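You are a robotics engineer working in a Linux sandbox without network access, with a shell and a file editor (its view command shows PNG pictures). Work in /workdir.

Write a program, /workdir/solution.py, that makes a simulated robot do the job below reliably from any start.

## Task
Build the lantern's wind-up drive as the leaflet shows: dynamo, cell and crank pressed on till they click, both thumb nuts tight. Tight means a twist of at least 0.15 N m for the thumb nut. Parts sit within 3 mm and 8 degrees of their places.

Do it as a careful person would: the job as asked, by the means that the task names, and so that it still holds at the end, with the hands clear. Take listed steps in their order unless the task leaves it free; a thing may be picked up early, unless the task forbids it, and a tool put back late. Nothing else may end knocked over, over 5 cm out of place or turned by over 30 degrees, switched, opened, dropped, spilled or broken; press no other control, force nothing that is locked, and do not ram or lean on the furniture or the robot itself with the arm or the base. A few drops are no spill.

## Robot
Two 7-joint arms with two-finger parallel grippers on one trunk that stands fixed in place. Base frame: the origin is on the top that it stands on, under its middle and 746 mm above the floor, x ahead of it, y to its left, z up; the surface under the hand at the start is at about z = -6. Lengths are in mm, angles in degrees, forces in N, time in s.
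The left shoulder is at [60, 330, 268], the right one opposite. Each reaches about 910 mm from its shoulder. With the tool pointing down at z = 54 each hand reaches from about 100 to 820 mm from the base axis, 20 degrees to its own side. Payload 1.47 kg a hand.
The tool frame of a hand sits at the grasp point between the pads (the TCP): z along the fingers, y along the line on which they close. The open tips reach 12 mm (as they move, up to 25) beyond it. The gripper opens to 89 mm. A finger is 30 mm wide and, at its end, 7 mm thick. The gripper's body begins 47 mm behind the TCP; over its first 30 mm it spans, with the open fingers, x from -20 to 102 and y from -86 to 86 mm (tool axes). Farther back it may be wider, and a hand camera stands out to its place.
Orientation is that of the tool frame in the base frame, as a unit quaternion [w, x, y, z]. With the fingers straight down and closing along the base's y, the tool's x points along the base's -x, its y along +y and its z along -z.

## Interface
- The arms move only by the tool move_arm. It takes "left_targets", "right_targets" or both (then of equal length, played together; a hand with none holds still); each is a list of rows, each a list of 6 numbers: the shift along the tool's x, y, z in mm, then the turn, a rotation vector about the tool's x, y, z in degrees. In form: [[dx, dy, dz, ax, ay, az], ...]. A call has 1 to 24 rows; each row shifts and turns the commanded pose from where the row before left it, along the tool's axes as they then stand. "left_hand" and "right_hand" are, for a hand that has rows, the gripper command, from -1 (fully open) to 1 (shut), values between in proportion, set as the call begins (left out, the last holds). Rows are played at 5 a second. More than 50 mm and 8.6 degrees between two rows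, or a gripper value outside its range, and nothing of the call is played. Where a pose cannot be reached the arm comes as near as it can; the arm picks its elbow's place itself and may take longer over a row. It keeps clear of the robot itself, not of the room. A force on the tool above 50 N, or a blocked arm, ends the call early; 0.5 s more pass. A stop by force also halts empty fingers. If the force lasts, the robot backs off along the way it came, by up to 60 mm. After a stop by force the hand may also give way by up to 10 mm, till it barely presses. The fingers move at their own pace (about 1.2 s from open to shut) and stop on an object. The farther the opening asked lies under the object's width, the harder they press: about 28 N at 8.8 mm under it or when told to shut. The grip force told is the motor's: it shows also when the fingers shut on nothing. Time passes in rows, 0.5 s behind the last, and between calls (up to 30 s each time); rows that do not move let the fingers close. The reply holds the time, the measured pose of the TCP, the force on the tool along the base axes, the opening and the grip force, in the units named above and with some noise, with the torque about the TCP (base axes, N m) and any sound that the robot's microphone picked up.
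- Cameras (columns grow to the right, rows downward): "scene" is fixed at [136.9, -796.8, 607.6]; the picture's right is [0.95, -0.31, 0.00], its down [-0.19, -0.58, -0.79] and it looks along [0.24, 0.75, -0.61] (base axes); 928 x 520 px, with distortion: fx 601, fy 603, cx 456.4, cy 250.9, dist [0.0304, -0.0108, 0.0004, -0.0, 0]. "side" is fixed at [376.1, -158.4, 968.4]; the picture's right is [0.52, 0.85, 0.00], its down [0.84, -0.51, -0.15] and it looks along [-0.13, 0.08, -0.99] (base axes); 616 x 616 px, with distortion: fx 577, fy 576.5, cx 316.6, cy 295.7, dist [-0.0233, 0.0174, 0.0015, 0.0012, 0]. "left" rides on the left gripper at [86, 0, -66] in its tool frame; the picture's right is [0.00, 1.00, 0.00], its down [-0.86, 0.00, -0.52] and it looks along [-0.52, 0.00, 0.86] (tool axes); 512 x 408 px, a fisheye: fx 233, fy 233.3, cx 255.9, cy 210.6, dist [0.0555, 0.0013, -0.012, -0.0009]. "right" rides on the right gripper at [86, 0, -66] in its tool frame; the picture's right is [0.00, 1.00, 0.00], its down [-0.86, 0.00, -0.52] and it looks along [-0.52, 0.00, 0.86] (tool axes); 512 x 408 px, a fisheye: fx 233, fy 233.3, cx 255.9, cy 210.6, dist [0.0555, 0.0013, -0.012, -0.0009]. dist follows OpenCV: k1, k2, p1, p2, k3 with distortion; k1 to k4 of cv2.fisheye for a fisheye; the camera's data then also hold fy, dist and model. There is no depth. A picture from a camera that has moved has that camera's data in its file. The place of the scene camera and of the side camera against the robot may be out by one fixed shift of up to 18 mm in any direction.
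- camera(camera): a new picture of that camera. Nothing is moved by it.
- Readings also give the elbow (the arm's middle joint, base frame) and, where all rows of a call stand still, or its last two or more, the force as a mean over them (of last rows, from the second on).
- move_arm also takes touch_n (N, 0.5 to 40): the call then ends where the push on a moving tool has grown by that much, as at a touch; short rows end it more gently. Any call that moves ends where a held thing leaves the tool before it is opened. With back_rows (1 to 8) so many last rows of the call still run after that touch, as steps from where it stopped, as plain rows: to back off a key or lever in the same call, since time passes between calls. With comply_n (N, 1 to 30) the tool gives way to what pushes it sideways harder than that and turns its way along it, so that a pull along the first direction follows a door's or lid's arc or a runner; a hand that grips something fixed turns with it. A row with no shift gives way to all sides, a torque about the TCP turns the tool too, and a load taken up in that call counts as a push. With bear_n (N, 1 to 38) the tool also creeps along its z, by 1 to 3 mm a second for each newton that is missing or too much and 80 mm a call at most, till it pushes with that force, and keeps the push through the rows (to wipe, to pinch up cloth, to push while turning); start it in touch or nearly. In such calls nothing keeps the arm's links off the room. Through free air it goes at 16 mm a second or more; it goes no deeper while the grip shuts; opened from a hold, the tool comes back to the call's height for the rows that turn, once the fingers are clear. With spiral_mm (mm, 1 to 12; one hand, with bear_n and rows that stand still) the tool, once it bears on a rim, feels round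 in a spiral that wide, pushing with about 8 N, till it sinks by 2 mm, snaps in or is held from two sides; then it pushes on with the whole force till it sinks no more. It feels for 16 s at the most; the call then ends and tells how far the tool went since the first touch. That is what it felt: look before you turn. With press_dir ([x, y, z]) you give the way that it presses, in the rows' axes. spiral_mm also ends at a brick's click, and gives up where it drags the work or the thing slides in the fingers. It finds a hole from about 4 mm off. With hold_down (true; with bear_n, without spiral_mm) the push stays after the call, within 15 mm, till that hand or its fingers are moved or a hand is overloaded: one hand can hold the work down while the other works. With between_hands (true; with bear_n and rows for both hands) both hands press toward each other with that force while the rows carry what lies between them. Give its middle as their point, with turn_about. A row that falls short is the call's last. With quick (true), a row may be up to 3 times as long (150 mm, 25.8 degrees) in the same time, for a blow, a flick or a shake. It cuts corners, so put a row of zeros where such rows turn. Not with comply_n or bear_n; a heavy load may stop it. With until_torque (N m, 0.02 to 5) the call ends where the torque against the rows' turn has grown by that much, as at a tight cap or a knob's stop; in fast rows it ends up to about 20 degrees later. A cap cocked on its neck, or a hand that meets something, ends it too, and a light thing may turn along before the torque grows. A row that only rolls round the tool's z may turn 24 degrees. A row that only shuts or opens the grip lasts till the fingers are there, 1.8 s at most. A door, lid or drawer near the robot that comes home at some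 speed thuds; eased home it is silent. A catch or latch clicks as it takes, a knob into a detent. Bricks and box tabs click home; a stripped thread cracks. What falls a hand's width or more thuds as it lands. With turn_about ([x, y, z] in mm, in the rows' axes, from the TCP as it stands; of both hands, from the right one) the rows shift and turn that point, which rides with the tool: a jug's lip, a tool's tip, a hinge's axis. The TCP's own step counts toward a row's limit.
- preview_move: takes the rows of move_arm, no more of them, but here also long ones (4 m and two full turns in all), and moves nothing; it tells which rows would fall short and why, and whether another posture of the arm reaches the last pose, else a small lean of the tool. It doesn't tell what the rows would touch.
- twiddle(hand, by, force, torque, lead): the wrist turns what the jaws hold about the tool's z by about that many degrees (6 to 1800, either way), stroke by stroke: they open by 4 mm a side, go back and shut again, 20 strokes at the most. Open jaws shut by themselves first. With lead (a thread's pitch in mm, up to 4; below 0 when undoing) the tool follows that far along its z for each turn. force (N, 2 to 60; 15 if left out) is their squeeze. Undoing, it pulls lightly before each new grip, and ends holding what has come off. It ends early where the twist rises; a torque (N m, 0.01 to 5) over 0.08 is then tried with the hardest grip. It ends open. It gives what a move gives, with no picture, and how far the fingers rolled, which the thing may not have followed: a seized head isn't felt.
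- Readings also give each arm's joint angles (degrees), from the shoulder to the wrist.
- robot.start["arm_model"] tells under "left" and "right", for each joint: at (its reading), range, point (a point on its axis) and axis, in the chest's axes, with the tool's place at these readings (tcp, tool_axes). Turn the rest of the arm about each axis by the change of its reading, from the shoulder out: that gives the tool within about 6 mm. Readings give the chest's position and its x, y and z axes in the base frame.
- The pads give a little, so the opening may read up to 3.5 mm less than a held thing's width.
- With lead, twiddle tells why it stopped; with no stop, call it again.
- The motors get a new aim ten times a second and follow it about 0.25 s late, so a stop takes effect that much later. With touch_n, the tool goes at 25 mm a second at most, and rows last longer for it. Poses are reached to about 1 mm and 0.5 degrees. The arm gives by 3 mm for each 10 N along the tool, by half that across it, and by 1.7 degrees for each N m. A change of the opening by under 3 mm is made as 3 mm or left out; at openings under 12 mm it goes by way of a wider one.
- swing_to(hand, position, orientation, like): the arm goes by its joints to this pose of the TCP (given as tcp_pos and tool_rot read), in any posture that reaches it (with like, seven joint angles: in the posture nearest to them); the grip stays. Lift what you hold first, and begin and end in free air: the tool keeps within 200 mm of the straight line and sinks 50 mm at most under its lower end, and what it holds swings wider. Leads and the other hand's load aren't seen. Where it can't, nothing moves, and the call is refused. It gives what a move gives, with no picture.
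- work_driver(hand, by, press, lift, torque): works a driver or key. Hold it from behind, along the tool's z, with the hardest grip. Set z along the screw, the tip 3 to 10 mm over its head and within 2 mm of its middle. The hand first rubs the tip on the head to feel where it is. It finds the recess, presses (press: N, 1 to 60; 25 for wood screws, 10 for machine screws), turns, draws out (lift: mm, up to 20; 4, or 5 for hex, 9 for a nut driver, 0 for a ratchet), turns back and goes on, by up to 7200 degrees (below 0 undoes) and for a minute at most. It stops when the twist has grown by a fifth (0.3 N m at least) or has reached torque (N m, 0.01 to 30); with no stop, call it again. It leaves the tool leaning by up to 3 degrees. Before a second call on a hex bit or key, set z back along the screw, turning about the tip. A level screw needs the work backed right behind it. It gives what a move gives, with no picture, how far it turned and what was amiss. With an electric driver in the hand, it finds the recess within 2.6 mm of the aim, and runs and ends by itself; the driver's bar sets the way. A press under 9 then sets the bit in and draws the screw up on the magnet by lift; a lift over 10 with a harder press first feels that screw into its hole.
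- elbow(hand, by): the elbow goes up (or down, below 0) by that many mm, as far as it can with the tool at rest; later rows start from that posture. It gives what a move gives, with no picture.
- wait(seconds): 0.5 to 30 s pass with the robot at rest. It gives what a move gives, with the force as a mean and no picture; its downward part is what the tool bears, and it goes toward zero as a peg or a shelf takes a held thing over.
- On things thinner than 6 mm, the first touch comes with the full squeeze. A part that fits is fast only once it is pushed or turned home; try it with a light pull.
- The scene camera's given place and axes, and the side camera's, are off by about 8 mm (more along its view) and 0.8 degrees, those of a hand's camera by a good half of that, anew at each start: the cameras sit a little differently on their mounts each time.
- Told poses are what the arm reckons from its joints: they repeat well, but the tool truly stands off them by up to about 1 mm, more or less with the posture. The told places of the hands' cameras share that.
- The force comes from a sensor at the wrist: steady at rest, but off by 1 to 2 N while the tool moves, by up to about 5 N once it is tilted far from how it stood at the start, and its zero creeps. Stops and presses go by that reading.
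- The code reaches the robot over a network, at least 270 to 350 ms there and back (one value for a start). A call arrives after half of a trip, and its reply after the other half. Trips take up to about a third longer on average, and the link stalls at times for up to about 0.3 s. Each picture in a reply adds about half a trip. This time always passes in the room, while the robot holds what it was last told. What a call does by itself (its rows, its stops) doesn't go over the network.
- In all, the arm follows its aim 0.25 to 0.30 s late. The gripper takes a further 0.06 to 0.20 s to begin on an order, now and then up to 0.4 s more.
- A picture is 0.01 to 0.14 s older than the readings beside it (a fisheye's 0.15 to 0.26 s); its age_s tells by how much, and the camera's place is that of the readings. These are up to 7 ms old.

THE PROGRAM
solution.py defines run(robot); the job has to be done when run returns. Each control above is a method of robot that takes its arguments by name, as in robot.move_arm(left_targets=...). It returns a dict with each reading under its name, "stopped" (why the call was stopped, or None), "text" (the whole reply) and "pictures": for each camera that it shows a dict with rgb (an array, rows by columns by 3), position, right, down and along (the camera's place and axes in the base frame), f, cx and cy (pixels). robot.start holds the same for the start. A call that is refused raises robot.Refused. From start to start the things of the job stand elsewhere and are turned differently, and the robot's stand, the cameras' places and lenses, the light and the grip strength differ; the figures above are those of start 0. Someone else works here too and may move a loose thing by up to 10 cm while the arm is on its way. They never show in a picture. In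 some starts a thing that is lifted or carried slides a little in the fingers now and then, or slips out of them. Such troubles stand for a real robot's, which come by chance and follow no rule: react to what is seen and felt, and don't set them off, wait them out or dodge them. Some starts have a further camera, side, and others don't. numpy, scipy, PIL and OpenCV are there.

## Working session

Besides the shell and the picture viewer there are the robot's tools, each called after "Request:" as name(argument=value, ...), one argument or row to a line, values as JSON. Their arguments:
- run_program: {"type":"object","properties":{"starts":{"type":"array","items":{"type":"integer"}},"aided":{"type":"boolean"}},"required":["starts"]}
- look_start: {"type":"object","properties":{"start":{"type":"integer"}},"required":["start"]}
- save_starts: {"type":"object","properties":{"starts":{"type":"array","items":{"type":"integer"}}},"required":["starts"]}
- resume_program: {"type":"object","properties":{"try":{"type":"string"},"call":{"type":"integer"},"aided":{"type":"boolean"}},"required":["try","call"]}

Start 0 reads:
clock: 0.0
left_tcp_pos: [455.3, 83.8, 268.4]
left_tool_rot: [0.0, 0.003, 1.0, 0.0]
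left_ft_force: [0.0, 0.0, 0.0]
left_wrist_torque: [0.0, 0.0, 0.0]
left_opening: 88.8
left_finger_force: 0.1
left_joint angles: [24.6, -2.1, 7.2, 112.6, 0.3, 69.5, -148.6]
left_elbow: [95.0, 306.8, 563.1]
right_tcp_pos: [417.2, -200.1, 287.8]
right_tool_rot: [0.0, 0.0, 1.0, 0.0]
right_ft_force: [0.0, 0.0, 0.0]
right_wrist_torque: [-0.01, 0.0, 0.0]
right_opening: 88.8
right_finger_force: 0.1
right_joint angles: [65.5, -25.2, -38.1, 125.8, -15.8, 75.1, -145.7]
right_elbow: [52.9, -422.9, 550.9]
chest position: [-0.2, 0.0, 267.8]
chest axes: [[1.0, -0.0001, 0.0], [0.0001, 1.0, 0.0], [0.0, 0.0, 1.0]]
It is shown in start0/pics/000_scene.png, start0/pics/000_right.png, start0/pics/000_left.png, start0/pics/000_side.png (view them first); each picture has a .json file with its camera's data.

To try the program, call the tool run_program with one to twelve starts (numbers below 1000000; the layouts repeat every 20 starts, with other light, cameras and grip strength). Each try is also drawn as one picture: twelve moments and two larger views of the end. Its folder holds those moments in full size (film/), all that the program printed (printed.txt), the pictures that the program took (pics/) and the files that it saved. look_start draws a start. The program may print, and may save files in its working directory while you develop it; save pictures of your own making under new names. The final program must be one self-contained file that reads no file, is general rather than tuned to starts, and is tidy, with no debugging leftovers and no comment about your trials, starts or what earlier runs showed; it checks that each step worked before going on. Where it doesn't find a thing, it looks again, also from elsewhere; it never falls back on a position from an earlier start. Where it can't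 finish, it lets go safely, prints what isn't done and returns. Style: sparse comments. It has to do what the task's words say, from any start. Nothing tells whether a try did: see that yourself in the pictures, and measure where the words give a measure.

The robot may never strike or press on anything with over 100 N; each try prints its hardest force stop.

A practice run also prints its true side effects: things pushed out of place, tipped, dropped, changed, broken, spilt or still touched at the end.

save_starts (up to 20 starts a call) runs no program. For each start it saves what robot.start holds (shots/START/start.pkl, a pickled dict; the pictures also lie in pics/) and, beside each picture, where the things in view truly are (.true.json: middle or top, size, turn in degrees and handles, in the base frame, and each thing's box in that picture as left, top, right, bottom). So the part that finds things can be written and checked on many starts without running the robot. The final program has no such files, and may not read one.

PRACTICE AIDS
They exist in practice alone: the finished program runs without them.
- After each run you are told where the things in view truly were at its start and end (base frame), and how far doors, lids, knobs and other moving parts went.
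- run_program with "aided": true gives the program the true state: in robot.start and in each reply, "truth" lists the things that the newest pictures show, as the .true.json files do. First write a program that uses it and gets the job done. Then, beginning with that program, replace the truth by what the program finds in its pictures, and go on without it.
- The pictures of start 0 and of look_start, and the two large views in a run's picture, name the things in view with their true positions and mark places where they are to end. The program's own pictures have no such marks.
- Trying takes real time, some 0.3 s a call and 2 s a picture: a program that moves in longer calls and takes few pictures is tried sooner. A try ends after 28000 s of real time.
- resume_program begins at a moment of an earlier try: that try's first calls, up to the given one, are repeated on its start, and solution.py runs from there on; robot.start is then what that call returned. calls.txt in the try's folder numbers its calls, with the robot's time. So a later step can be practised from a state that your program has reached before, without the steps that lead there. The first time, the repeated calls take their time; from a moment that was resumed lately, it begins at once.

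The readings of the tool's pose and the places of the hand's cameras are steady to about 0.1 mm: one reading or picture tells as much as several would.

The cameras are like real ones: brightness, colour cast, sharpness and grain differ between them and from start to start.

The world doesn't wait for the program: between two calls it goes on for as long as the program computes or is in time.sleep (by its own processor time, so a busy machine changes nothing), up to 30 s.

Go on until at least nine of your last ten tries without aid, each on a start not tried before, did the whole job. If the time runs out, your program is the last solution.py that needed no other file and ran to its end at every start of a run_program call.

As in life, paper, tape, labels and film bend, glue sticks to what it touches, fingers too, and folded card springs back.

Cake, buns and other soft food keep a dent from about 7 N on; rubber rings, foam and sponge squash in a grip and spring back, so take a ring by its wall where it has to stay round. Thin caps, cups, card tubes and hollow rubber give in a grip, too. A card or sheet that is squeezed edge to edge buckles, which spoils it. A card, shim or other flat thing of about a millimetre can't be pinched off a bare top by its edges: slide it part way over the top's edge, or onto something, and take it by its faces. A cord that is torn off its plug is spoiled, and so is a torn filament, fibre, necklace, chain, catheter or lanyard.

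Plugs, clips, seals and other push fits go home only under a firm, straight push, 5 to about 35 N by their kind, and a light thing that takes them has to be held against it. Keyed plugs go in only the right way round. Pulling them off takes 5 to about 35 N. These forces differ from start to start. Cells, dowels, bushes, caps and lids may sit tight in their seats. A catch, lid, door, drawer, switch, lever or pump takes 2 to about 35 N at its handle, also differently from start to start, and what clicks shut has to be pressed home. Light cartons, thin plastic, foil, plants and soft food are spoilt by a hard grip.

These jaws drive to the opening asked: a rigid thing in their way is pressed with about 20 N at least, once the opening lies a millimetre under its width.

```bash
cd /workdir; ls -laR . | head -50; cat start0/pics/*.json; nproc; free -g; python3 -c "import cv2,scipy,numpy;print(cv2.__version__,scipy.__version__,numpy.__version__)"
```

```text
.:
total 16
drwxr-xr-x  4 agent agent 4096 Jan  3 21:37 .
drwxr-xr-x 22 root  root  4096 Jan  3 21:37 ..
drwxr-xr-x  2 agent agent 4096 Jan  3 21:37 pics
drwxr-xr-x  3 agent agent 4096 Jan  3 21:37 start0

./pics:
total 8
drwxr-xr-x 2 agent agent 4096 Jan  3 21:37 .
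drwxr-xr-x 4 agent agent 4096 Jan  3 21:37 ..

./start0:
total 12
drwxr-xr-x 3 agent agent 4096 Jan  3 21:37 .
drwxr-xr-x 4 agent agent 4096 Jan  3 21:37 ..
drwxr-xr-x 2 agent agent 4096 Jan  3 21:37 pics

./start0/pics:
total 1776
drwxr-xr-x 2 agent agent   4096 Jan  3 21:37 .
drwxr-xr-x 3 agent agent   4096 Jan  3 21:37 ..
-rw-r--r-- 1 agent agent    268 Jan  1  1970 000_left.json
-rw-r--r-- 1 agent agent 277074 Jan  1  1970 000_left.png
-rw-r--r-- 1 agent agent    270 Jan  1  1970 000_right.json
-rw-r--r-- 1 agent agent 315390 Jan  1  1970 000_right.png
-rw-r--r-- 1 agent agent    269 Jan  1  1970 000_scene.json
-rw-r--r-- 1 agent agent 688738 Jan  1  1970 000_scene.png
-rw-r--r-- 1 agent agent    273 Jan  1  1970 000_side.json
-rw-r--r-- 1 agent agent 505703 Jan  1  1970 000_side.png
{"position": [367.3, 82.7, 334.0], "right": [0.0046, 1.0, 0.0006], "down": [0.8556, -0.0042, 0.5177], "along": [0.5177, -0.0019, -0.8556], "f": 233.0, "cx": 255.9, "cy": 210.6, "fy": 233.3, "dist": [0.0555, 0.0013, -0.012, -0.0009], "model": "fisheye", "age_s": 0.242}{"position": [330.6, -199.4, 353.0], "right": [-0.0013, 1.0, -0.0002], "down": [0.8554, 0.0012, 0.5181], "along": [0.5181, 0.0005, -0.8554], "f": 233.0, "cx": 255.9, "cy": 210.6, "fy": 233.3, "dist": [0.0555, 0.0013, -0.012, -0.0009], "model": "fisheye", "age_s": 0.215}{"position": [136.9, -796.8, 607.6], "right": [0.951, -0.3091, 0.0], "down": [-0.1884, -0.5796, -0.7928], "along": [0.245, 0.754, -0.6094], "f": 601.0, "cx": 456.4, "cy": 250.9, "fy": 603.0, "dist": [0.0304, -0.0108, 0.0004, -0.0, 0], "model": "radial", "age_s": 0.041}{"position": [376.1, -158.4, 968.4], "right": [0.5206, 0.8538, 0.0], "down": [0.8446, -0.5149, -0.1467], "along": [-0.1253, 0.0764, -0.9892], "f": 577.0, "cx": 316.6, "cy": 295.7, "fy": 576.5, "dist":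 [-0.0233, 0.0174, 0.0015, 0.0012, 0], "model": "radial", "age_s": 0.045}2
               total        used        free      shared  buff/cache   available
Mem:               3           0           3           0           0           3
Swap:              0           0           0
4.12.0 1.16.1 2.3.5
```

View /workdir/start0/pics/000_scene.png

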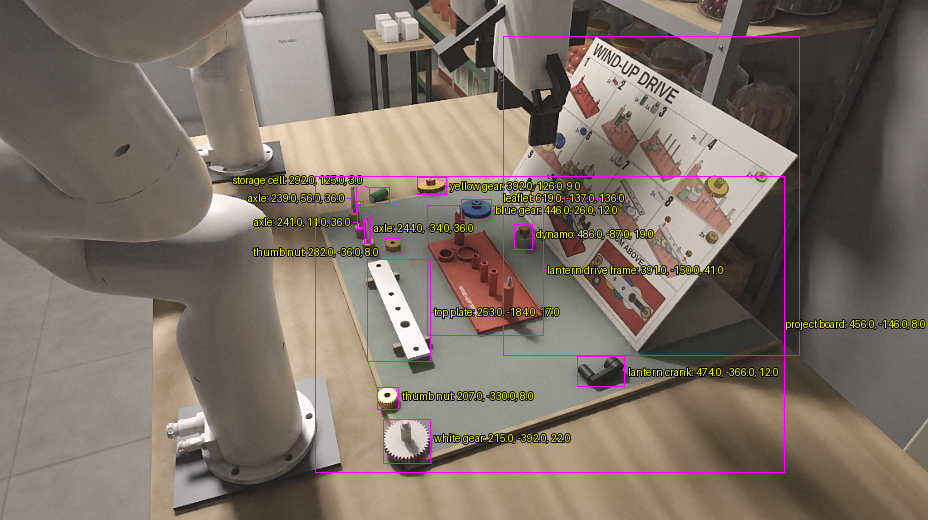

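View /workdir/start0/pics/000_right.png

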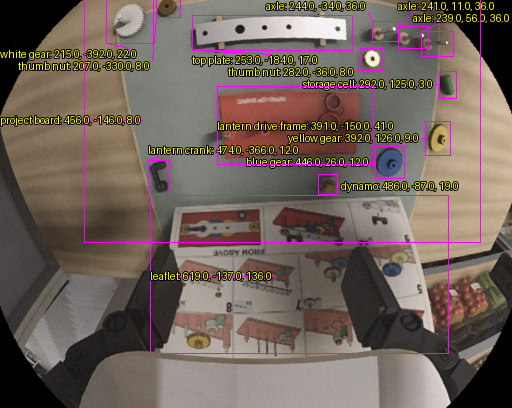

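View /workdir/start0/pics/000_left.png

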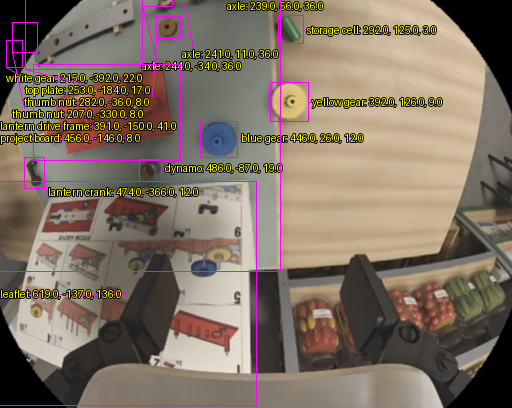

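View /workdir/start0/pics/000_side.png

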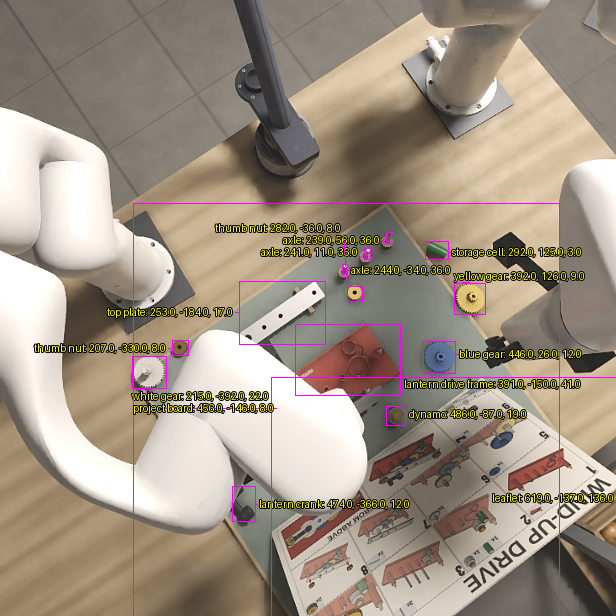

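Request:
save_starts(
  starts=[0,1,2,3,4,5,6,7,8,9,10,11,12,13,14,15,16,17,18,19],
)

```text
shots/0: start.pkl, pics/000_scene.true.json, pics/000_right.true.json, pics/000_left.true.json, pics/000_side.true.json
shots/1: start.pkl, pics/000_scene.true.json, pics/000_right.true.json, pics/000_left.true.json, pics/000_side.true.json
shots/2: start.pkl, pics/000_scene.true.json, pics/000_right.true.json, pics/000_left.true.json, pics/000_side.true.json
shots/3: start.pkl, pics/000_scene.true.json, pics/000_right.true.json, pics/000_left.true.json, pics/000_side.true.json
shots/4: start.pkl, pics/000_scene.true.json, pics/000_right.true.json, pics/000_left.true.json, pics/000_side.true.json
shots/5: start.pkl, pics/000_scene.true.json, pics/000_right.true.json, pics/000_left.true.json, pics/000_side.true.json
shots/6: start.pkl, pics/000_scene.true.json, pics/000_right.true.json, pics/000_left.true.json, pics/000_side.true.json
shots/7: start.pkl, pics/000_scene.true.json, pics/000_right.true.json, pics/000_left.true.json, pics/000_side.true.json
shots/8: start.pkl, pics/000_scene.true.json, pics/000_right.true.json, pics/000_left.true.json, pics/000_side.true.json
shots/9: start.pkl, pics/000_scene.true.json, pics/000_right.true.json, pics/000_left.true.json, pics/000_side.true.json
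shots/10: start.pkl, pics/000_scene.true.json, pics/000_right.true.json, pics/000_left.true.json, pics/000_side.true.json
shots/11: start.pkl, pics/000_scene.true.json, pics/000_right.true.json, pics/000_left.true.json, pics/000_side.true.json
shots/12: start.pkl, pics/000_scene.true.json, pics/000_right.true.json, pics/000_left.true.json, pics/000_side.true.json
shots/13: start.pkl, pics/000_scene.true.json, pics/000_right.true.json, pics/000_left.true.json, pics/000_side.true.json
shots/14: start.pkl, pics/000_scene.true.json, pics/000_right.true.json, pics/000_left.true.json, pics/000_side.true.json
shots/15: start.pkl, pics/000_scene.true.json, pics/000_right.true.json, pics/000_left.true.json, pics/000_side.true.json
shots/16: start.pkl, pics/000_scene.true.json, pics/000_right.true.json, pics/000_left.true.json, pics/000_side.true.json
shots/17: start.pkl, pics/000_scene.true.json, pics/000_right.true.json, pics/000_left.true.json, pics/000_side.true.json
shots/18: start.pkl, pics/000_scene.true.json, pics/000_right.true.json, pics/000_left.true.json, pics/000_side.true.json
shots/19: start.pkl, pics/000_scene.true.json, pics/000_right.true.json, pics/000_left.true.json, pics/000_side.true.json
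```

```bash
cd /workdir; ls -R shots/0; cat shots/0/pics/000_scene.true.json; python3 -c "
import pickle
d=pickle.load(open('shots/0/start.pkl','rb'))
for k,v in d.items():
    if k=='pictures':
        for c,p in v.items(): print(c,{a:(b if a!='rgb' else b.shape) for a,b in p.items()})
    else: print(k,v)
"
```

```text
shots/0:
pics
start.pkl

shots/0/pics:
000_left.json
000_left.png
000_left.true.json
000_right.json
000_right.png
000_right.true.json
000_scene.json
000_scene.png
000_scene.true.json
000_side.json
000_side.png
000_side.true.json
{"time_s": 0.0, "things": [{"name": "axle", "centre": [239.0, 56.0, 36.0], "size": [6.0, 6.0, 66.0], "yaw": -87.0, "tilt": 0, "foot_top_z": [3.0, 69.0], "box": [351, 187, 356, 213]}, {"name": "axle", "centre": [241.0, 11.0, 36.0], "size": [6.0, 6.0, 66.0], "yaw": -87.0, "tilt": 0, "foot_top_z": [3.0, 69.0], "box": [357, 201, 363, 228]}, {"name": "axle", "centre": [244.0, -34.0, 36.0], "size": [6.0, 6.0, 66.0], "yaw": -87.0, "tilt": 0, "foot_top_z": [3.0, 69.0], "box": [364, 217, 370, 243]}, {"name": "yellow gear", "centre": [392.0, 126.0, 9.0], "size": [49.0, 49.0, 19.0], "yaw": 164.0, "tilt": 14, "foot_top_z": [-8.0, 26.0], "box": [417, 177, 446, 194]}, {"name": "blue gear", "centre": [446.0, 26.0, 12.0], "size": [49.0, 49.0, 19.0], "yaw": 113.0, "tilt": 0, "foot_top_z": [3.0, 22.0], "box": [461, 199, 491, 219]}, {"name": "white gear", "centre": [215.0, -392.0, 22.0], "size": [49.0, 49.0, 38.0], "yaw": -54.0, "tilt": 0, "foot_top_z": [3.0, 41.0], "box": [383, 419, 430, 463]}, {"name": "top plate", "centre": [253.0, -184.0, 17.0], "size": [204.0, 30.0, 5.0], "yaw": -87.0, "tilt": 0, "foot_top_z": [15.0, 20.0], "box": [367, 259, 430, 361]}, {"name": "dynamo", "centre": [486.0, -87.0, 19.0], "size": [28.0, 28.0, 32.0], "yaw": -31.0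, "tilt": 0, "foot_top_z": [3.0, 35.0], "box": [514, 224, 532, 249]}, {"name": "storage cell", "centre": [292.0, 125.0, 3.0], "size": [18.0, 18.0, 34.0], "yaw": 121.0, "tilt": 90, "foot_top_z": [-10.0, 15.0], "box": [369, 187, 389, 203]}, {"name": "thumb nut", "centre": [282.0, -36.0, 8.0], "size": [24.0, 24.0, 11.0], "yaw": -101.0, "tilt": 0, "foot_top_z": [3.0, 14.0], "box": [385, 238, 401, 253]}, {"name": "thumb nut", "centre": [207.0, -330.0, 8.0], "size": [24.0, 24.0, 11.0], "yaw": 15.0, "tilt": 0, "foot_top_z": [3.0, 14.0], "box": [377, 387, 398, 409]}, {"name": "lantern crank", "centre": [474.0, -366.0, 12.0], "size": [53.0, 20.0, 28.0], "yaw": -168.0, "tilt": 90, "foot_top_z": [-1.0, 24.0], "box": [577, 356, 624, 386]}, {"name": "lantern drive frame", "centre": [391.0, -150.0, 41.0], "size": [212.0, 100.0, 76.0], "yaw": -87.0, "tilt": 0, "foot_top_z": [3.0, 79.0], "box": [427, 205, 543, 335]}, {"name": "leaflet", "centre": [619.0, -137.0, 136.0], "size": [420.0, 193.0, 265.0], "yaw": -87.0, "tilt": 0, "foot_top_z": [3.0, 268.0], "box": [503, 36, 799, 355]}, {"name": "project board", "centre": [456.0, -146.0, 8.0], "size": [520.0, 530.0, 29.0], "yaw": -87.0, "tilt": 0, "foot_top_z": [-6.0, 23.0], "box": [315, 176, 784, 472]}]}stopped None
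text clock: 0.0
left_tcp_pos: [455.3, 83.8, 268.4]
left_tool_rot: [0.0, 0.003, 1.0, 0.0]
left_ft_force: [0.0, 0.0, 0.0]
left_wrist_torque: [0.0, 0.0, 0.0]
left_opening: 88.8
left_finger_force: 0.1
left_joint angles: [24.6, -2.1, 7.2, 112.6, 0.3, 69.5, -148.6]
left_elbow: [95.0, 306.8, 563.1]
right_tcp_pos: [417.2, -200.1, 287.8]
right_tool_rot: [0.0, 0.0, 1.0, 0.0]
right_ft_force: [0.0, 0.0, 0.0]
right_wrist_torque: [-0.01, 0.0, 0.0]
right_opening: 88.8
right_finger_force: 0.1
right_joint angles: [65.5, -25.2, -38.1, 125.8, -15.8, 75.1, -145.7]
right_elbow: [52.9, -422.9, 550.9]
chest position: [-0.2, 0.0, 267.8]
chest axes: [[1.0, -0.0001, 0.0], [0.0001, 1.0, 0.0], [0.0, 0.0, 1.0]]
clock 0.0
left_tcp_pos [455.3, 83.8, 268.4]
left_tool_rot [0.0, 0.003, 1.0, 0.0]
left_ft_force [0.0, 0.0, 0.0]
left_wrist_torque [0.0, 0.0, 0.0]
left_opening 88.8
left_finger_force 0.1
left_joint angles [24.6, -2.1, 7.2, 112.6, 0.3, 69.5, -148.6]
left_elbow [95.0, 306.8, 563.1]
right_tcp_pos [417.2, -200.1, 287.8]
right_tool_rot [0.0, 0.0, 1.0, 0.0]
right_ft_force [0.0, 0.0, 0.0]
right_wrist_torque [-0.01, 0.0, 0.0]
right_opening 88.8
right_finger_force 0.1
right_joint angles [65.5, -25.2, -38.1, 125.8, -15.8, 75.1, -145.7]
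right_elbow [52.9, -422.9, 550.9]
chest position [-0.2, 0.0, 267.8]
chest axes [[1.0, -0.0001, 0.0], [0.0001, 1.0, 0.0], [0.0, 0.0, 1.0]]
scene {'position': array([ 136.9, -796.8,  607.6]), 'right': array([ 0.951 , -0.3091,  0.    ]), 'down': array([-0.1884, -0.5796, -0.7928]), 'along': array([ 0.245 ,  0.754 , -0.6094]), 'f': 601.0, 'cx': 456.4, 'cy': 250.9, 'fy': 603.0, 'dist': array([ 0.0304, -0.0108,  0.0004, -0.    ,  0.    ]), 'model': 'radial', 'age_s': 0.041, 'rgb': (520, 928, 3)}
right {'position': array([ 330.6, -199.4,  353. ]), 'right': array([-1.3e-03,  1.0e+00, -2.0e-04]), 'down': array([0.8554, 0.0012, 0.5181]), 'along': array([ 5.181e-01,  5.000e-04, -8.554e-01]), 'f': 233.0, 'cx': 255.9, 'cy': 210.6, 'fy': 233.3, 'dist': array([ 0.0555,  0.0013, -0.012 , -0.0009]), 'model': 'fisheye', 'age_s': 0.215, 'rgb': (408, 512, 3)}
left {'position': array([367.3,  82.7, 334. ]), 'right': array([4.6e-03, 1.0e+00, 6.0e-04]), 'down': array([ 0.8556, -0.0042,  0.5177]), 'along': array([ 0.5177, -0.0019, -0.8556]), 'f': 233.0, 'cx': 255.9, 'cy': 210.6, 'fy': 233.3, 'dist': array([ 0.0555,  0.0013, -0.012 , -0.0009]), 'model': 'fisheye', 'age_s': 0.242, 'rgb': (408, 512, 3)}
side {'position': array([ 376.1, -158.4,  968.4]), 'right': array([0.5206, 0.8538, 0.    ]), 'down': array([ 0.8446, -0.5149, -0.1467]), 'along': array([-0.1253,  0.0764, -0.9892]), 'f': 577.0, 'cx': 316.6, 'cy': 295.7, 'fy': 576.5, 'dist': array([-0.0233,  0.0174,  0.0015,  0.0012,  0.    ]), 'model': 'radial', 'age_s': 0.045, 'rgb': (616, 616, 3)}
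arm_model {'left': {'at': [24.62, -2.1, 7.18, 112.63, 0.29, 69.49, -148.62], 'range': [[-175.0, 175.0], [-116.0, 118.0], [-175.0, 175.0], [-3.0, 181.0], [-175.0, 175.0], [-95.0, 178.0], [-175.0, 175.0]], 'point': [[60.0, 330.0, 0.0], [60.0, 330.0, 0.0], [50.2, 334.5, 292.8], [94.8, 306.8, 294.7], [390.7, 123.7, 247.1], [390.7, 123.7, 247.1], [455.3, 83.8, 150.1]], 'axis': [[0.0, 0.0, -1.0], [0.4165, 0.9091, 0.0], [0.0334, -0.0153, -0.9993], [0.5268, 0.85, 0.0046], [-0.7968, 0.4919, 0.3509], [0.5253, 0.8509, -0.0001], [0.0005, -0.0002, 1.0]], 'slides': [False, False, False, False, False, False, False], 'tcp': [455.2, 83.9, 0.3], 'tool_axes': [[-1.0, 0.0054, 0.0005], [0.0054, 1.0, 0.0002], [-0.0005, 0.0002, -1.0]]}, 'right': {'at': [65.54, -25.18, -38.12, 125.79, -15.79, 75.07, -145.67], 'range': [[-175.0, 175.0], [-116.0, 118.0], [-175.0, 175.0], [-3.0, 181.0], [-175.0, 175.0], [-95.0, 178.0], [-175.0, 175.0]], 'point': [[60.0, -330.0, 0.0], [60.0, -330.0, 0.0], [8.4, -443.5, 265.2], [53.4, -422.8, 282.8], [354.4, -242.8, 266.5], [354.4, -242.8, 266.5], [417.2, -200.0, 169.5]], 'axis': [[0.0, 0.0, 1.0], [-0.9102, 0.4141, 0.0], [-0.1762, -0.3872, 0.905], [-0.4848, 0.8343, 0.2626], [0.7979, 0.5448, -0.2578], [-0.564, 0.8258, -0.0004], [0.0001, -0.0004, -1.0]], 'slides': [False, False, False, False, False, False, False], 'tcp': [417.2, -200.0, 19.7], 'tool_axes': [[-1.0, -0.0001, -0.0001], [-0.0001, 1.0, -0.0004], [0.0001, -0.0004, -1.0]]}}
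```

```bash
cd /workdir; cat > truth.py <<'E'
import json,glob,pickle
def truth(s):
    out=[]
    for f in sorted(glob.glob(f'shots/{s}/pics/*.true.json')):
        for t in json.load(open(f))['things']:
            if not any(o['name']==t['name'] and o['centre']==t['centre'] for o in out): out.append(t)
    return sorted(out,key=lambda t:t['name'])
if __name__=='__main__':
  for s in range(20):
    d=pickle.load(open(f'shots/{s}/start.pkl','rb'))
    print(s,d['left_tcp_pos'],d['right_tcp_pos'],list(d['pictures']),d['chest position'],d['pictures']['scene']['position'])
    print('   '+'; '.join(f"{t['name'].replace('lantern ','')} {[int(x) for x in t['centre']]} y{t['yaw']:.0f} t{t['tilt']}"+(f" {[int(x) for x in t['size']]}" if s<3 else '') for t in truth(s)))
E
python3 truth.py
```

```text
0 [455.3, 83.8, 268.4] [417.2, -200.1, 287.8] ['scene', 'right', 'left', 'side'] [-0.2, 0.0, 267.8] [ 136.9 -796.8  607.6]
   axle [239, 56, 36] y-87 t0 [6, 6, 66]; axle [241, 11, 36] y-87 t0 [6, 6, 66]; axle [244, -34, 36] y-87 t0 [6, 6, 66]; blue gear [446, 26, 12] y113 t0 [49, 49, 19]; dynamo [486, -87, 19] y-31 t0 [28, 28, 32]; crank [474, -366, 12] y-168 t90 [53, 20, 28]; drive frame [391, -150, 41] y-87 t0 [212, 100, 76]; leaflet [619, -137, 136] y-87 t0 [420, 193, 265]; project board [456, -146, 8] y-87 t0 [520, 530, 29]; storage cell [292, 125, 3] y121 t90 [18, 18, 34]; thumb nut [282, -36, 8] y-101 t0 [24, 24, 11]; thumb nut [207, -330, 8] y15 t0 [24, 24, 11]; top plate [253, -184, 17] y-87 t0 [204, 30, 5]; white gear [215, -392, 22] y-54 t0 [49, 49, 38]; yellow gear [392, 126, 9] y164 t14 [49, 49, 19]
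1 [358.6, 155.9, 341.8] [407.4, -219.6, 321.9] ['scene', 'right', 'left', 'side'] [-0.1, 0.1, 268.0] [ 799.  -453.4  615.4]
   axle [160, 158, 39] y-86 t0 [6, 6, 66]; axle [164, 113, 39] y-86 t0 [6, 6, 66]; axle [167, 68, 39] y-86 t0 [6, 6, 66]; blue gear [341, 154, 16] y62 t0 [49, 49, 19]; dynamo [163, 226, 13] y70 t0 [28, 28, 32]; crank [295, -193, 15] y-126 t90 [53, 20, 28]; drive frame [316, -46, 45] y-86 t0 [212, 100, 76]; leaflet [544, -28, 139] y-86 t0 [420, 193, 265]; project board [381, -41, 12] y-86 t0 [520, 530, 29]; storage cell [124, 17, 15] y-87 t90 [18, 18, 34]; thumb nut [336, -279, 12] y-8 t0 [24, 24, 11]; thumb nut [492, -289, 12] y92 t0 [24, 24, 11]; top plate [179, -81, 21] y-86 t0 [204, 30, 5]; white gear [400, -274, 25] y-158 t0 [49, 49, 38]; yellow gear [283, 229, 12] y-76 t14 [49, 49, 19]
2 [387.9, 367.1, 293.8] [463.1, -7.6, 263.5] ['scene', 'right', 'left', 'side'] [0.0, -0.1, 268.0] [271.1 736.  696.2]
   axle [205, 247, 40] y-96 t0 [6, 6, 66]; axle [200, 202, 40] y-96 t0 [6, 6, 66]; axle [196, 158, 40] y-96 t0 [6, 6, 66]; blue gear [441, 287, 12] y-68 t13 [49, 49, 19]; dynamo [209, 306, 18] y179 t25 [28, 28, 32]; crank [112, -35, 12] y-157 t97 [53, 20, 28]; drive frame [323, 19, 45] y-96 t0 [212, 100, 76]; leaflet [550, -4, 139] y-96 t0 [420, 193, 265]; project board [387, 13, 12] y-96 t0 [520, 530, 29]; storage cell [403, -79, 16] y24 t90 [18, 18, 34]; thumb nut [407, 7, 12] y-79 t0 [24, 24, 11]; thumb nut [399, -262, 9] y166 t90 [24, 24, 11]; top plate [181, 8, 21] y-96 t0 [204, 30, 5]; white gear [291, -182, 26] y165 t0 [49, 49, 38]; yellow gear [278, 256, 16] y60 t0 [49, 49, 19]
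3 [487.2, 95.6, 351.7] [390.0, -248.3, 288.0] ['scene', 'right', 'left', 'side'] [0.0, -0.1, 268.0] [305.  607.1 634.7]
   axle [233, 134, 38] y-92 t0; axle [231, 89, 38] y-92 t0; axle [229, 44, 38] y-92 t0; blue gear [248, 198, 10] y180 t13; dynamo [178, -80, 21] y-154 t0; crank [328, -319, 13] y154 t90; drive frame [363, -87, 43] y-92 t0; leaflet [592, -97, 137] y-92 t0; project board [428, -90, 10] y-92 t0; storage cell [421, 195, 5] y29 t90; thumb nut [220, -315, 10] y126 t0; thumb nut [267, 28, 10] y-9 t0; top plate [222, -106, 19] y-92 t0; white gear [491, -348, 24] y-168 t0; yellow gear [341, 153, 14] y132 t0
4 [431.0, 169.7, 300.8] [430.4, -170.6, 274.8] ['scene', 'right', 'left', 'side'] [-0.0, 0.1, 267.9] [ 841.  -315.8  640.8]
   axle [221, 181, 41] y-86 t0; axle [224, 136, 41] y-86 t0; axle [227, 91, 41] y-86 t0; blue gear [237, 253, 8] y9 t0; dynamo [153, 104, 19] y36 t27; crank [456, -296, 9] y18 t111; drive frame [376, -24, 46] y-86 t0; leaflet [604, -8, 140] y-86 t0; project board [441, -20, 13] y-86 t0; storage cell [178, 36, 17] y93 t90; thumb nut [314, -310, 4] y-122 t0; thumb nut [464, -121, 13] y40 t0; top plate [238, -59, 22] y-86 t0; white gear [260, -232, 27] y-28 t0; yellow gear [449, 141, 17] y-13 t0
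5 [366.5, 137.7, 317.1] [436.6, -307.5, 284.9] ['scene', 'right', 'left', 'side'] [-0.1, -0.0, 268.0] [-119.5  271.4  808.5]
   axle [234, 104, 40] y-93 t0; axle [231, 59, 40] y-93 t0; axle [229, 14, 40] y-93 t0; blue gear [236, 168, 12] y-35 t12; dynamo [191, 63, 23] y-177 t0; crank [334, -268, 15] y-80 t90; drive frame [362, -119, 45] y-93 t0; leaflet [590, -131, 139] y-93 t0; project board [426, -122, 12] y-93 t0; storage cell [360, 170, 6] y76 t90; thumb nut [167, -110, 12] y49 t0; thumb nut [254, -394, 3] y-113 t0; top plate [220, -136, 21] y-93 t0; white gear [420, -278, 26] y13 t0; yellow gear [364, 94, 16] y74 t0
6 [436.0, 223.5, 293.7] [369.0, -131.9, 349.6] ['scene', 'right', 'left', 'side'] [0.0, 0.1, 268.0] [ 11.3 341.6 824.7]
   axle [266, 167, 41] y-89 t0; axle [267, 122, 41] y-89 t0; axle [267, 77, 41] y-89 t0; blue gear [492, 114, 18] y103 t0; dynamo [504, 28, 24] y-147 t0; crank [204, -215, 13] y155 t90; drive frame [408, -47, 46] y-89 t0; leaflet [637, -45, 141] y-89 t0; project board [473, -47, 14] y-89 t0; storage cell [312, -99, 17] y109 t90; thumb nut [428, -216, 14] y156 t0; thumb nut [272, -246, 14] y85 t0; top plate [268, -73, 23] y-89 t0; white gear [327, -334, 22] y172 t11; yellow gear [388, 216, 17] y-37 t22
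7 [446.6, 118.8, 267.5] [411.0, -212.7, 265.0] ['scene', 'right', 'left', 'side'] [0.0, 0.1, 268.0] [ 927.  -319.9 1082.9]
   axle [245, 107, 38] y-94 t0; axle [241, 62, 38] y-94 t0; axle [238, 17, 38] y-94 t0; blue gear [309, 97, 14] y179 t0; dynamo [457, -84, 21] y110 t0; crank [197, -290, 14] y-104 t90; drive frame [367, -118, 43] y-94 t0; leaflet [595, -136, 138] y-94 t0; project board [432, -124, 10] y-94 t0; storage cell [393, 158, 5] y39 t90; thumb nut [290, -31, 10] y174 t0; thumb nut [456, -157, 10] y90 t0; top plate [226, -132, 19] y-94 t0; white gear [302, -386, 21] y23 t18; yellow gear [446, 99, 14] y174 t0
8 [434.0, 311.7, 288.1] [461.1, -37.6, 257.4] ['scene', 'right', 'left', 'side'] [0.1, -0.3, 267.9] [-106.9  495.6  741.2]
   axle [274, 240, 34] y-94 t0; axle [271, 195, 34] y-94 t0; axle [267, 150, 34] y-94 t0; blue gear [486, -17, 11] y95 t0; dynamo [415, 290, 12] y-86 t24; crank [337, -148, 10] y37 t90; drive frame [398, 16, 39] y-94 t0; leaflet [626, 0, 134] y-94 t0; project board [463, 11, 7] y-94 t0; storage cell [317, 98, 10] y66 t90; thumb nut [301, -37, 7] y16 t0; thumb nut [219, 50, 7] y-15 t0; top plate [257, 1, 16] y-94 t0; white gear [469, -209, 20] y57 t0; yellow gear [475, 277, 9] y-161 t20
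9 [427.2, 178.6, 271.0] [342.9, -188.6, 338.0] ['scene', 'right', 'left', 'side'] [-0.1, 0.0, 267.8] [-203.6  318.2  773.5]
   axle [205, 138, 35] y-84 t0; axle [210, 93, 35] y-84 t0; axle [215, 49, 35] y-84 t0; blue gear [284, 199, 9] y-116 t19; dynamo [276, -2, 18] y126 t0; crank [392, -294, 10] y-14 t90; drive frame [367, -60, 40] y-84 t0; leaflet [595, -35, 134] y-84 t0; project board [432, -53, 7] y-84 t0; storage cell [189, -106, 11] y69 t90; thumb nut [471, -163, 7] y164 t0; thumb nut [456, -337, -2] y53 t0; top plate [231, -101, 16] y-84 t0; white gear [253, -343, 19] y6 t20; yellow gear [152, 94, 11] y2 t0
10 [377.2, 395.4, 293.3] [386.3, 64.0, 345.0] ['scene', 'right', 'left', 'side'] [0.0, -0.1, 267.9] [833.6 291.1 782. ]
   axle [226, 296, 36] y-84 t0; axle [230, 252, 36] y-84 t0; axle [235, 207, 36] y-84 t0; blue gear [481, 373, 11] y-149 t20; dynamo [271, 331, 19] y-19 t0; crank [492, -144, 11] y46 t90; drive frame [386, 96, 41] y-84 t0; leaflet [614, 119, 135] y-84 t0; project board [451, 103, 8] y-84 t0; storage cell [189, 134, 12] y133 t90; thumb nut [458, 212, 8] y-140 t0; thumb nut [372, -188, -1] y-21 t0; top plate [249, 57, 17] y-84 t0; white gear [239, -114, 22] y169 t0; yellow gear [351, 374, 8] y-148 t12
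11 [406.1, 222.5, 313.0] [375.6, -111.7, 330.3] ['scene', 'right', 'left', 'side'] [-0.0, 0.0, 268.0] [-35.  415.2 816.3]
   axle [219, 219, 35] y-90 t0; axle [219, 174, 35] y-90 t0; axle [220, 129, 35] y-90 t0; blue gear [340, 289, 7] y3 t11; dynamo [264, 109, 18] y76 t0; crank [168, 67, 11] y66 t85; drive frame [360, 6, 40] y-90 t0; leaflet [589, 7, 134] y-90 t0; project board [425, 6, 7] y-90 t0; storage cell [445, -147, 11] y139 t90; thumb nut [195, -150, 7] y78 t0; thumb nut [219, -194, 7] y54 t0; top plate [221, -21, 16] y-90 t0; white gear [337, -210, 21] y38 t0; yellow gear [349, 191, 11] y-169 t0
12 [420.8, 192.8, 261.7] [359.5, -155.7, 333.6] ['scene', 'right', 'left', 'side'] [-0.1, -0.4, 268.1] [ 765.6 -328.5  654.2]
   axle [239, 163, 36] y-93 t0; axle [236, 118, 36] y-93 t0; axle [233, 73, 36] y-93 t0; blue gear [191, 168, 13] y-20 t0; dynamo [427, 216, 10] y-55 t0; crank [165, -168, 12] y62 t85; drive frame [366, -60, 41] y-93 t0; leaflet [594, -74, 136] y-93 t0; project board [430, -64, 9] y-93 t0; storage cell [335, 286, 3] y75 t90; thumb nut [266, -97, 9] y72 t0; thumb nut [457, -205, 9] y-9 t0; top plate [224, -77, 18] y-93 t0; white gear [192, -254, 22] y-146 t0; yellow gear [166, 63, 11] y-43 t19
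13 [422.8, 458.8, 297.0] [462.9, 11.3, 250.3] ['scene', 'right', 'left', 'side'] [0.1, -0.2, 268.0] [708.7 145.8 870.4]
   axle [191, 310, 36] y-84 t0; axle [196, 265, 36] y-84 t0; axle [201, 220, 36] y-84 t0; blue gear [233, 337, 12] y85 t0; dynamo [170, 51, 19] y-29 t0; crank [468, -177, 3] y-11 t90; drive frame [354, 111, 41] y-84 t0; leaflet [581, 136, 136] y-84 t0; project board [419, 118, 8] y-84 t0; storage cell [450, 112, 12] y103 t90; thumb nut [164, 109, 8] y-144 t0; thumb nut [459, -55, 8] y-1 t0; top plate [218, 71, 17] y-84 t0; white gear [373, -157, 20] y-2 t21; yellow gear [414, 328, 12] y39 t0
14 [477.9, 428.5, 278.0] [460.5, -46.2, 268.0] ['scene', 'right', 'left', 'side'] [-0.1, 0.1, 268.1] [-332.8 -287.4  838.2]
   axle [178, 226, 39] y-97 t0; axle [172, 181, 39] y-97 t0; axle [167, 136, 39] y-97 t0; blue gear [375, 197, 15] y10 t0; dynamo [85, 182, 10] y88 t88; crank [218, 153, 14] y141 t90; drive frame [291, -4, 44] y-97 t0; leaflet [518, -32, 138] y-97 t0; project board [356, -12, 11] y-97 t0; storage cell [447, 261, 6] y21 t90; thumb nut [76, -70, 8] y70 t44; thumb nut [182, -154, 11] y-167 t0; top plate [149, -12, 20] y-97 t0; white gear [256, -271, 22] y42 t19; yellow gear [289, 266, 13] y-153 t18
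15 [463.3, 265.1, 250.5] [376.1, -108.1, 346.3] ['scene', 'right', 'left', 'side'] [0.1, 0.0, 268.0] [760.2 -63.7 770.7]
   axle [218, 201, 38] y-94 t0; axle [215, 156, 38] y-94 t0; axle [211, 111, 38] y-94 t0; blue gear [471, 224, 15] y116 t0; dynamo [431, 3, 21] y-98 t0; crank [128, -51, 9] y-61 t101; drive frame [342, -24, 44] y-94 t0; leaflet [570, -41, 138] y-94 t0; project board [407, -29, 11] y-94 t0; storage cell [170, 211, 14] y72 t90; thumb nut [424, -98, 11] y-32 t0; thumb nut [247, -130, 11] y-1 t0; top plate [200, -38, 20] y-94 t0; white gear [126, -124, 23] y22 t22; yellow gear [333, 227, 15] y133 t0
16 [386.6, 255.3, 348.8] [457.9, -67.3, 242.3] ['scene', 'right', 'left', 'side'] [0.0, -0.3, 267.8] [-102.7  468.   813.8]
   axle [247, 245, 32] y-92 t0; axle [245, 200, 32] y-92 t0; axle [244, 155, 32] y-92 t0; blue gear [374, 305, 4] y-169 t13; dynamo [181, 7, 15] y24 t0; crank [456, -120, 8] y94 t90; drive frame [380, 26, 37] y-92 t0; leaflet [609, 19, 132] y-92 t0; project board [445, 24, 5] y-92 t0; storage cell [469, -45, 8] y145 t90; thumb nut [195, -244, -4] y-89 t0; thumb nut [188, -172, 5] y-29 t0; top plate [239, 5, 14] y-92 t0; white gear [409, -251, 14] y4 t15; yellow gear [450, 295, 6] y25 t16
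17 [372.6, 274.0, 352.8] [433.3, -162.5, 272.6] ['scene', 'right', 'left', 'side'] [-0.2, -0.0, 268.1] [1031.9 -198.  1063.4]
   axle [196, 219, 37] y-88 t0; axle [197, 174, 37] y-88 t0; axle [198, 129, 37] y-88 t0; blue gear [464, 271, 13] y54 t0; dynamo [130, -65, 15] y-96 t26; crank [365, -265, 8] y-9 t102; drive frame [342, 8, 42] y-88 t0; leaflet [570, 15, 137] y-88 t0; project board [407, 10, 9] y-88 t0; storage cell [157, -13, 13] y-111 t90; thumb nut [449, -241, 9] y-45 t0; thumb nut [209, -251, 9] y76 t0; top plate [202, -21, 18] y-88 t0; white gear [321, -192, 23] y90 t0; yellow gear [306, 243, 13] y-138 t0
18 [351.3, 174.1, 333.0] [369.4, -129.5, 338.6] ['scene', 'right', 'left', 'side'] [0.0, 0.0, 268.0] [-105.2  380.3  821.6]
   axle [163, 125, 35] y-84 t0; axle [168, 81, 35] y-84 t0; axle [173, 36, 35] y-84 t0; blue gear [399, 213, 8] y123 t14; dynamo [316, 162, 18] y-180 t0; crank [208, -328, 11] y-51 t90; drive frame [326, -73, 41] y-84 t0; leaflet [553, -48, 135] y-84 t0; project board [390, -66, 8] y-84 t0; storage cell [139, -180, 11] y-142 t90; thumb nut [428, -73, 8] y-80 t0; thumb nut [495, -324, 4] y-57 t31; top plate [189, -113, 17] y-84 t0; white gear [413, -299, 21] y57 t0; yellow gear [311, 98, 12] y95 t0
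19 [436.7, 153.4, 300.4] [351.8, -172.4, 333.6] ['scene', 'right', 'left', 'side'] [-0.1, 0.1, 267.9] [  67.5 -753.   573.9]
   axle [260, 123, 42] y-91 t0; axle [259, 78, 42] y-91 t0; axle [258, 33, 42] y-91 t0; blue gear [405, 178, 15] y98 t15; dynamo [334, 194, 14] y-4 t90; crank [322, -318, 17] y26 t90; drive frame [396, -95, 47] y-91 t0; leaflet [625, -99, 141] y-91 t0; project board [461, -96, 14] y-91 t0; storage cell [212, 59, 18] y155 t90; thumb nut [485, -133, 14] y-39 t0; thumb nut [441, -368, 11] y-7 t90; top plate [255, -117, 23] y-91 t0; white gear [456, -266, 28] y48 t0; yellow gear [403, 55, 18] y9 t0
```

```bash
cd /workdir; cat > base.py <<'E'
import numpy as np, cv2, pickle
from scipy.spatial.transform import Rotation as Rot

def quat_R(q):
    return Rot.from_quat([q[1], q[2], q[3], q[0]]).as_matrix()
def R_quat(R):
    q = Rot.from_matrix(R).as_quat()
    return [float(q[3]), float(q[0]), float(q[1]), float(q[2])]
def rot(axis, deg):
    a = np.asarray(axis, float)
    return Rot.from_rotvec(a / np.linalg.norm(a) * np.radians(deg)).as_matrix()
X, Y, Z = np.eye(3)
DOWN = np.diag([-1.0, 1.0, -1.0])

class Bot:
    def __init__(s, robot):
        s.r = robot; s.last = robot.start; s.n = 0
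    def pose(s, h):
        return np.array(s.last[h + '_tcp_pos'], float), quat_R(s.last[h + '_tool_rot'])
    def go(s, h, p, R=None, grip=None, step=40, **kw):
        p0, R0 = s.pose(h)
        if R is None: R = R0
        p = np.asarray(p, float)
        rv = Rot.from_matrix(R0.T @ R).as_rotvec()
        n = int(max(1, np.ceil(np.linalg.norm(p - p0) / step), np.ceil(np.degrees(np.linalg.norm(rv)) / 8)))
        rows = []; Rc = R0
        for i in range(n):
            rows.append([float(v) for v in np.r_[Rc.T @ (p - p0) / n, np.degrees(rv) / n]])
            Rc = Rc @ Rot.from_rotvec(rv / n).as_matrix()
        for i in range(0, n, 24):
            a = {h + '_targets': rows[i:i + 24]}
            if grip is not None: a[h + '_hand'] = grip
            s.last = s.r.move_arm(**a, **kw)
            if s.last['stopped']:
                print('stopped', s.last['stopped']); break
        return s.last
    def snap(s, cam, tag=''):
        r = s.r.camera(camera=cam)
        pic = r['pictures'][cam]
        d = {k: v for k, v in r.items() if k != 'pictures'}
        pickle.dump((pic, d), open(f'snap{s.n:03d}_{cam}_{tag}.pkl', 'wb'))
        s.n += 1
        return pic
E
cat base.py > solution.py; cat >> solution.py <<'E'
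def run(robot):
    b = Bot(robot)
    T = {t['name']: t for t in robot.start['truth']}
    L = T['leaflet']; c = np.array(L['centre']); Ry = rot(Z, L['yaw'] + 90)
    up = Ry @ np.array([0.55, 0, 0.835]); n = Ry @ np.array([-0.835, 0, 0.55]); side = Ry @ Y
    R = Ry @ rot(Y, -25) @ DOWN
    r = b.go('left', [350, 350, 300])
    print(r['text']); print(list(r['pictures']) if 'pictures' in r else None, r.keys())
    for v in (85, 0, -85):
        for u in (150, 50, -50, -150):
            cam = c + up * v + side * u + n * 165
            p = cam - R @ np.array([86, 0, -66.])
            b.go('right', p, R)
            print(p, b.pose('right')[0])
            b.snap('right', 'leaf')
    F = np.array(T['lantern drive frame']['centre'])
    b.go('right', [F[0], F[1], 200], DOWN)
    for name, t in [(t['name'], t) for t in robot.start['truth']]:
        if name in ('leaflet', 'project board'): continue
        c = np.array(t['centre'])
        b.go('right', [c[0]+10, c[1], 125], DOWN)
        b.snap('right', name.replace(' ', '_'))
    print(b.last['text'])
E
```

```text
(no output)
```

Request:
run_program(
  starts=[0],
  aided=true,
)

```text
start 0: the program ran to its end; ended at 69 s after 52 calls; force stops 0; side effects: none; picture: runs/002_start0/film.png
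truly, at the start (base frame, mm): axle middle [239.0, 56.0, 36.0], turned -87.0 degrees; axle middle [241.0, 11.0, 36.0], turned -87.0 degrees; axle middle [244.0, -34.0, 36.0], turned -87.0 degrees; yellow gear middle [392.0, 126.0, 9.0], turned 164.0 degrees; blue gear middle [446.0, 26.0, 12.0], turned 113.0 degrees; white gear middle [215.0, -392.0, 22.0], turned -54.0 degrees; top plate middle [253.0, -184.0, 17.0], turned -87.0 degrees; dynamo middle [486.0, -87.0, 19.0], turned -31.0 degrees; storage cell middle [292.0, 125.0, 3.0], turned 121.0 degrees; thumb nut middle [282.0, -36.0, 8.0], turned -101.0 degrees; thumb nut middle [207.0, -330.0, 8.0], turned 15.0 degrees; lantern crank middle [474.0, -366.0, 12.0], turned -168.0 degrees; lantern drive frame middle [391.0, -150.0, 41.0], turned -87.0 degrees; leaflet middle [619.0, -137.0, 136.0], turned -87.0 degrees; project board middle [456.0, -146.0, 8.0], turned -87.0 degrees
truly, at the end (base frame, mm): axle middle [239.0, 56.0, 36.0], turned -87.0 degrees; axle middle [241.0, 11.0, 36.0], turned -87.0 degrees; axle middle [244.0, -34.0, 36.0], turned -87.0 degrees; yellow gear middle [392.0, 126.0, 9.0], turned 164.0 degrees; blue gear middle [446.0, 26.0, 12.0], turned 113.0 degrees; white gear middle [215.0, -392.0, 22.0], turned -54.0 degrees; top plate middle [253.0, -184.0, 17.0], turned -87.0 degrees; dynamo middle [486.0, -87.0, 19.0], turned -31.0 degrees; storage cell middle [292.0, 125.0, 3.0], turned 121.0 degrees; thumb nut middle [282.0, -36.0, 8.0], turned -101.0 degrees; thumb nut middle [207.0, -330.0, 8.0], turned 15.0 degrees; lantern crank middle [474.0, -366.0, 12.0], turned -168.0 degrees; lantern drive frame middle [391.0, -150.0, 41.0], turned -87.0 degrees; project board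 middle [456.0, -146.0, 8.0], turned -87.0 degrees; leaflet middle [619.0, -137.0, 136.0], turned -87.0 degrees
 137.7, -11.4, 81.1, -171.9]
left_elbow: [-74.9, 397.9, 524.1]
right_tcp_pos: [417.2, -200.1, 287.7]
right_tool_rot: [0.0, 0.0, 1.0, 0.0]
right_ft_force: [0.0, 0.0, -0.1]
right_wrist_torque: [0.01, 0.0, 0.0]
right_opening: 88.8
right_finger_force: 0.0
right_joint angles: [65.5, -25.2, -38.1, 125.8, -15.8, 75.1, -145.7]
right_elbow: [52.9, -422.9, 550.9]
left joints allow a turn about the tool's z of: [80.0, -360.0]
chest position: [-0.2, 0.0, 267.8]
chest axes: [[1.0, 0.0001, 0.0], [-0.0001, 1.0, 0.0], [0.0, 0.0, 1.0]]
[] dict_keys(['stopped', 'text', 'clock', 'left_tcp_pos', 'left_tool_rot', 'left_ft_force', 'left_wrist_torque', 'left_opening', 'left_finger_force', 'left_joint angles', 'left_elbow', 'right_tcp_pos', 'right_tool_rot', 'right_ft_force', 'right_wrist_torque', 'right_opening', 'right_finger_force', 'right_joint angles', 'right_elbow', "left joints allow a turn about the tool's z of", 'chest position', 'chest axes', 'truth', 'pictures'])
[625.93958456  13.56954012 274.25385657] [625.6  14.1 273.6]
[631.17318018 -86.29341336 274.25385657] [631.1 -86.7 274. ]
[ 636.40677581 -186.15636684  274.25385657] [ 636.3 -186.1  275.2]
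[ 641.64037143 -286.01932031  274.25385657] [ 641.2 -285.9  275.4]
[579.25365381  11.12283416 203.27885657] [579.3  10.9 202.4]
[584.48724943 -88.74011931 203.27885657] [584.1 -88.2 204.1]
[ 589.72084506 -188.60307279  203.27885657] [ 589.9 -189.4  202.9]
[ 594.95444068 -288.46602627  203.27885657] [ 594.5 -288.3  203.9]
[532.56772306   8.67612821 132.30385657] [534.2   8.1 130.6]
[537.80131868 -91.18682527 132.30385657] [536.9 -90.4 131.9]
[ 543.03491431 -191.04977874  132.30385657] [ 543.6 -191.6  133.1]
[ 548.26850993 -290.91273222  132.30385657] [ 547.7 -290.1  132.8]
clock: 68.5
left_tcp_pos: [349.3, 349.7, 300.0]
left_tool_rot: [0.0, 0.003, 1.0, 0.001]
left_ft_force: [0.1, -0.4, 0.0]
left_wrist_torque: [0.07, 0.01, 0.0]
left_opening: 88.8
left_finger_force: 0.0
left_joint angles: [20.5, -39.9, -17.8, 137.6, -11.5, 81.1, -171.8]
left_elbow: [-74.0, 396.9, 525.1]
right_tcp_pos: [400.0, -148.8, 125.5]
right_tool_rot: [-0.001, 0.0, 1.0, -0.002]
right_ft_force: [0.1, 1.0, -0.2]
right_wrist_torque: [-0.12, 0.0, -0.01]
right_opening: 88.8
right_finger_force: 0.1
right_joint angles: [122.6, -81.8, -74.8, 136.0, -73.2, 94.7, -99.7]
right_elbow: [258.0, -544.9, 323.0]
right joints allow a turn about the tool's z of: [310.0, -70.0]
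chest position: [-0.2, 0.0, 267.8]
chest axes: [[1.0, 0.0, 0.0], [0.0, 1.0, 0.0], [0.0, 0.0, 1.0]]
```

```bash
cd /workdir; ls runs/002_start0 runs/002_start0/*/; head -20 runs/002_start0/calls.txt
```

```text
runs/002_start0:
calls.txt
film
film.png
pics
printed.txt
snap000_right_leaf.pkl
snap001_right_leaf.pkl
snap002_right_leaf.pkl
snap003_right_leaf.pkl
snap004_right_leaf.pkl
snap005_right_leaf.pkl
snap006_right_leaf.pkl
snap007_right_leaf.pkl
snap008_right_leaf.pkl
snap009_right_leaf.pkl
snap010_right_leaf.pkl
snap011_right_leaf.pkl
snap012_right_axle.pkl
snap013_right_axle.pkl
snap014_right_axle.pkl
snap015_right_yellow_gear.pkl
snap016_right_blue_gear.pkl
snap017_right_white_gear.pkl
snap018_right_top_plate.pkl
snap019_right_dynamo.pkl
snap020_right_storage_cell.pkl
snap021_right_thumb_nut.pkl
snap022_right_thumb_nut.pkl
snap023_right_lantern_crank.pkl
snap024_right_lantern_drive_frame.pkl
solution.py

runs/002_start0/film/:
00_0s.png
01_5s.png
02_11s.png
03_16s.png
04_21s.png
05_27s.png
06_39s.png
07_48s.png
08_55s.png
09_60s.png
10_66s.png
11_69s.png

runs/002_start0/pics/:
000_left.json
000_left.png
000_right.json
000_right.png
000_scene.json
000_scene.png
000_side.json
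000_side.png
003_right.json
003_right.png
006_right.json
006_right.png
008_right.json
008_right.png
011_right.json
011_right.png
013_right.json
013_right.png
016_right.json
016_right.png
018_right.json
018_right.png
020_right.json
020_right.png
023_right.json
023_right.png
025_right.json
025_right.png
028_right.json
028_right.png
030_right.json
030_right.png
034_right.json
034_right.png
036_right.json
036_right.png
039_right.json
039_right.png
041_right.json
041_right.png
043_right.json
043_right.png
046_right.json
046_right.png
048_right.json
048_right.png
051_right.json
051_right.png
053_right.json
053_right.png
056_right.json
056_right.png
058_right.json
058_right.png
061_right.json
061_right.png
063_right.json
063_right.png
1 2.4 s move_arm
2 5.0 s move_arm
3 5.3 s camera
4 7.0 s move_arm
5 7.3 s camera
6 8.9 s move_arm
7 9.2 s camera
8 11.1 s move_arm
9 11.4 s camera
10 14.2 s move_arm
11 14.6 s camera
12 16.2 s move_arm
13 16.5 s camera
14 18.1 s move_arm
15 18.4 s camera
16 21.1 s move_arm
17 21.4 s camera
18 24.0 s move_arm
19 24.3 s camera
20 26.2 s move_arm
```

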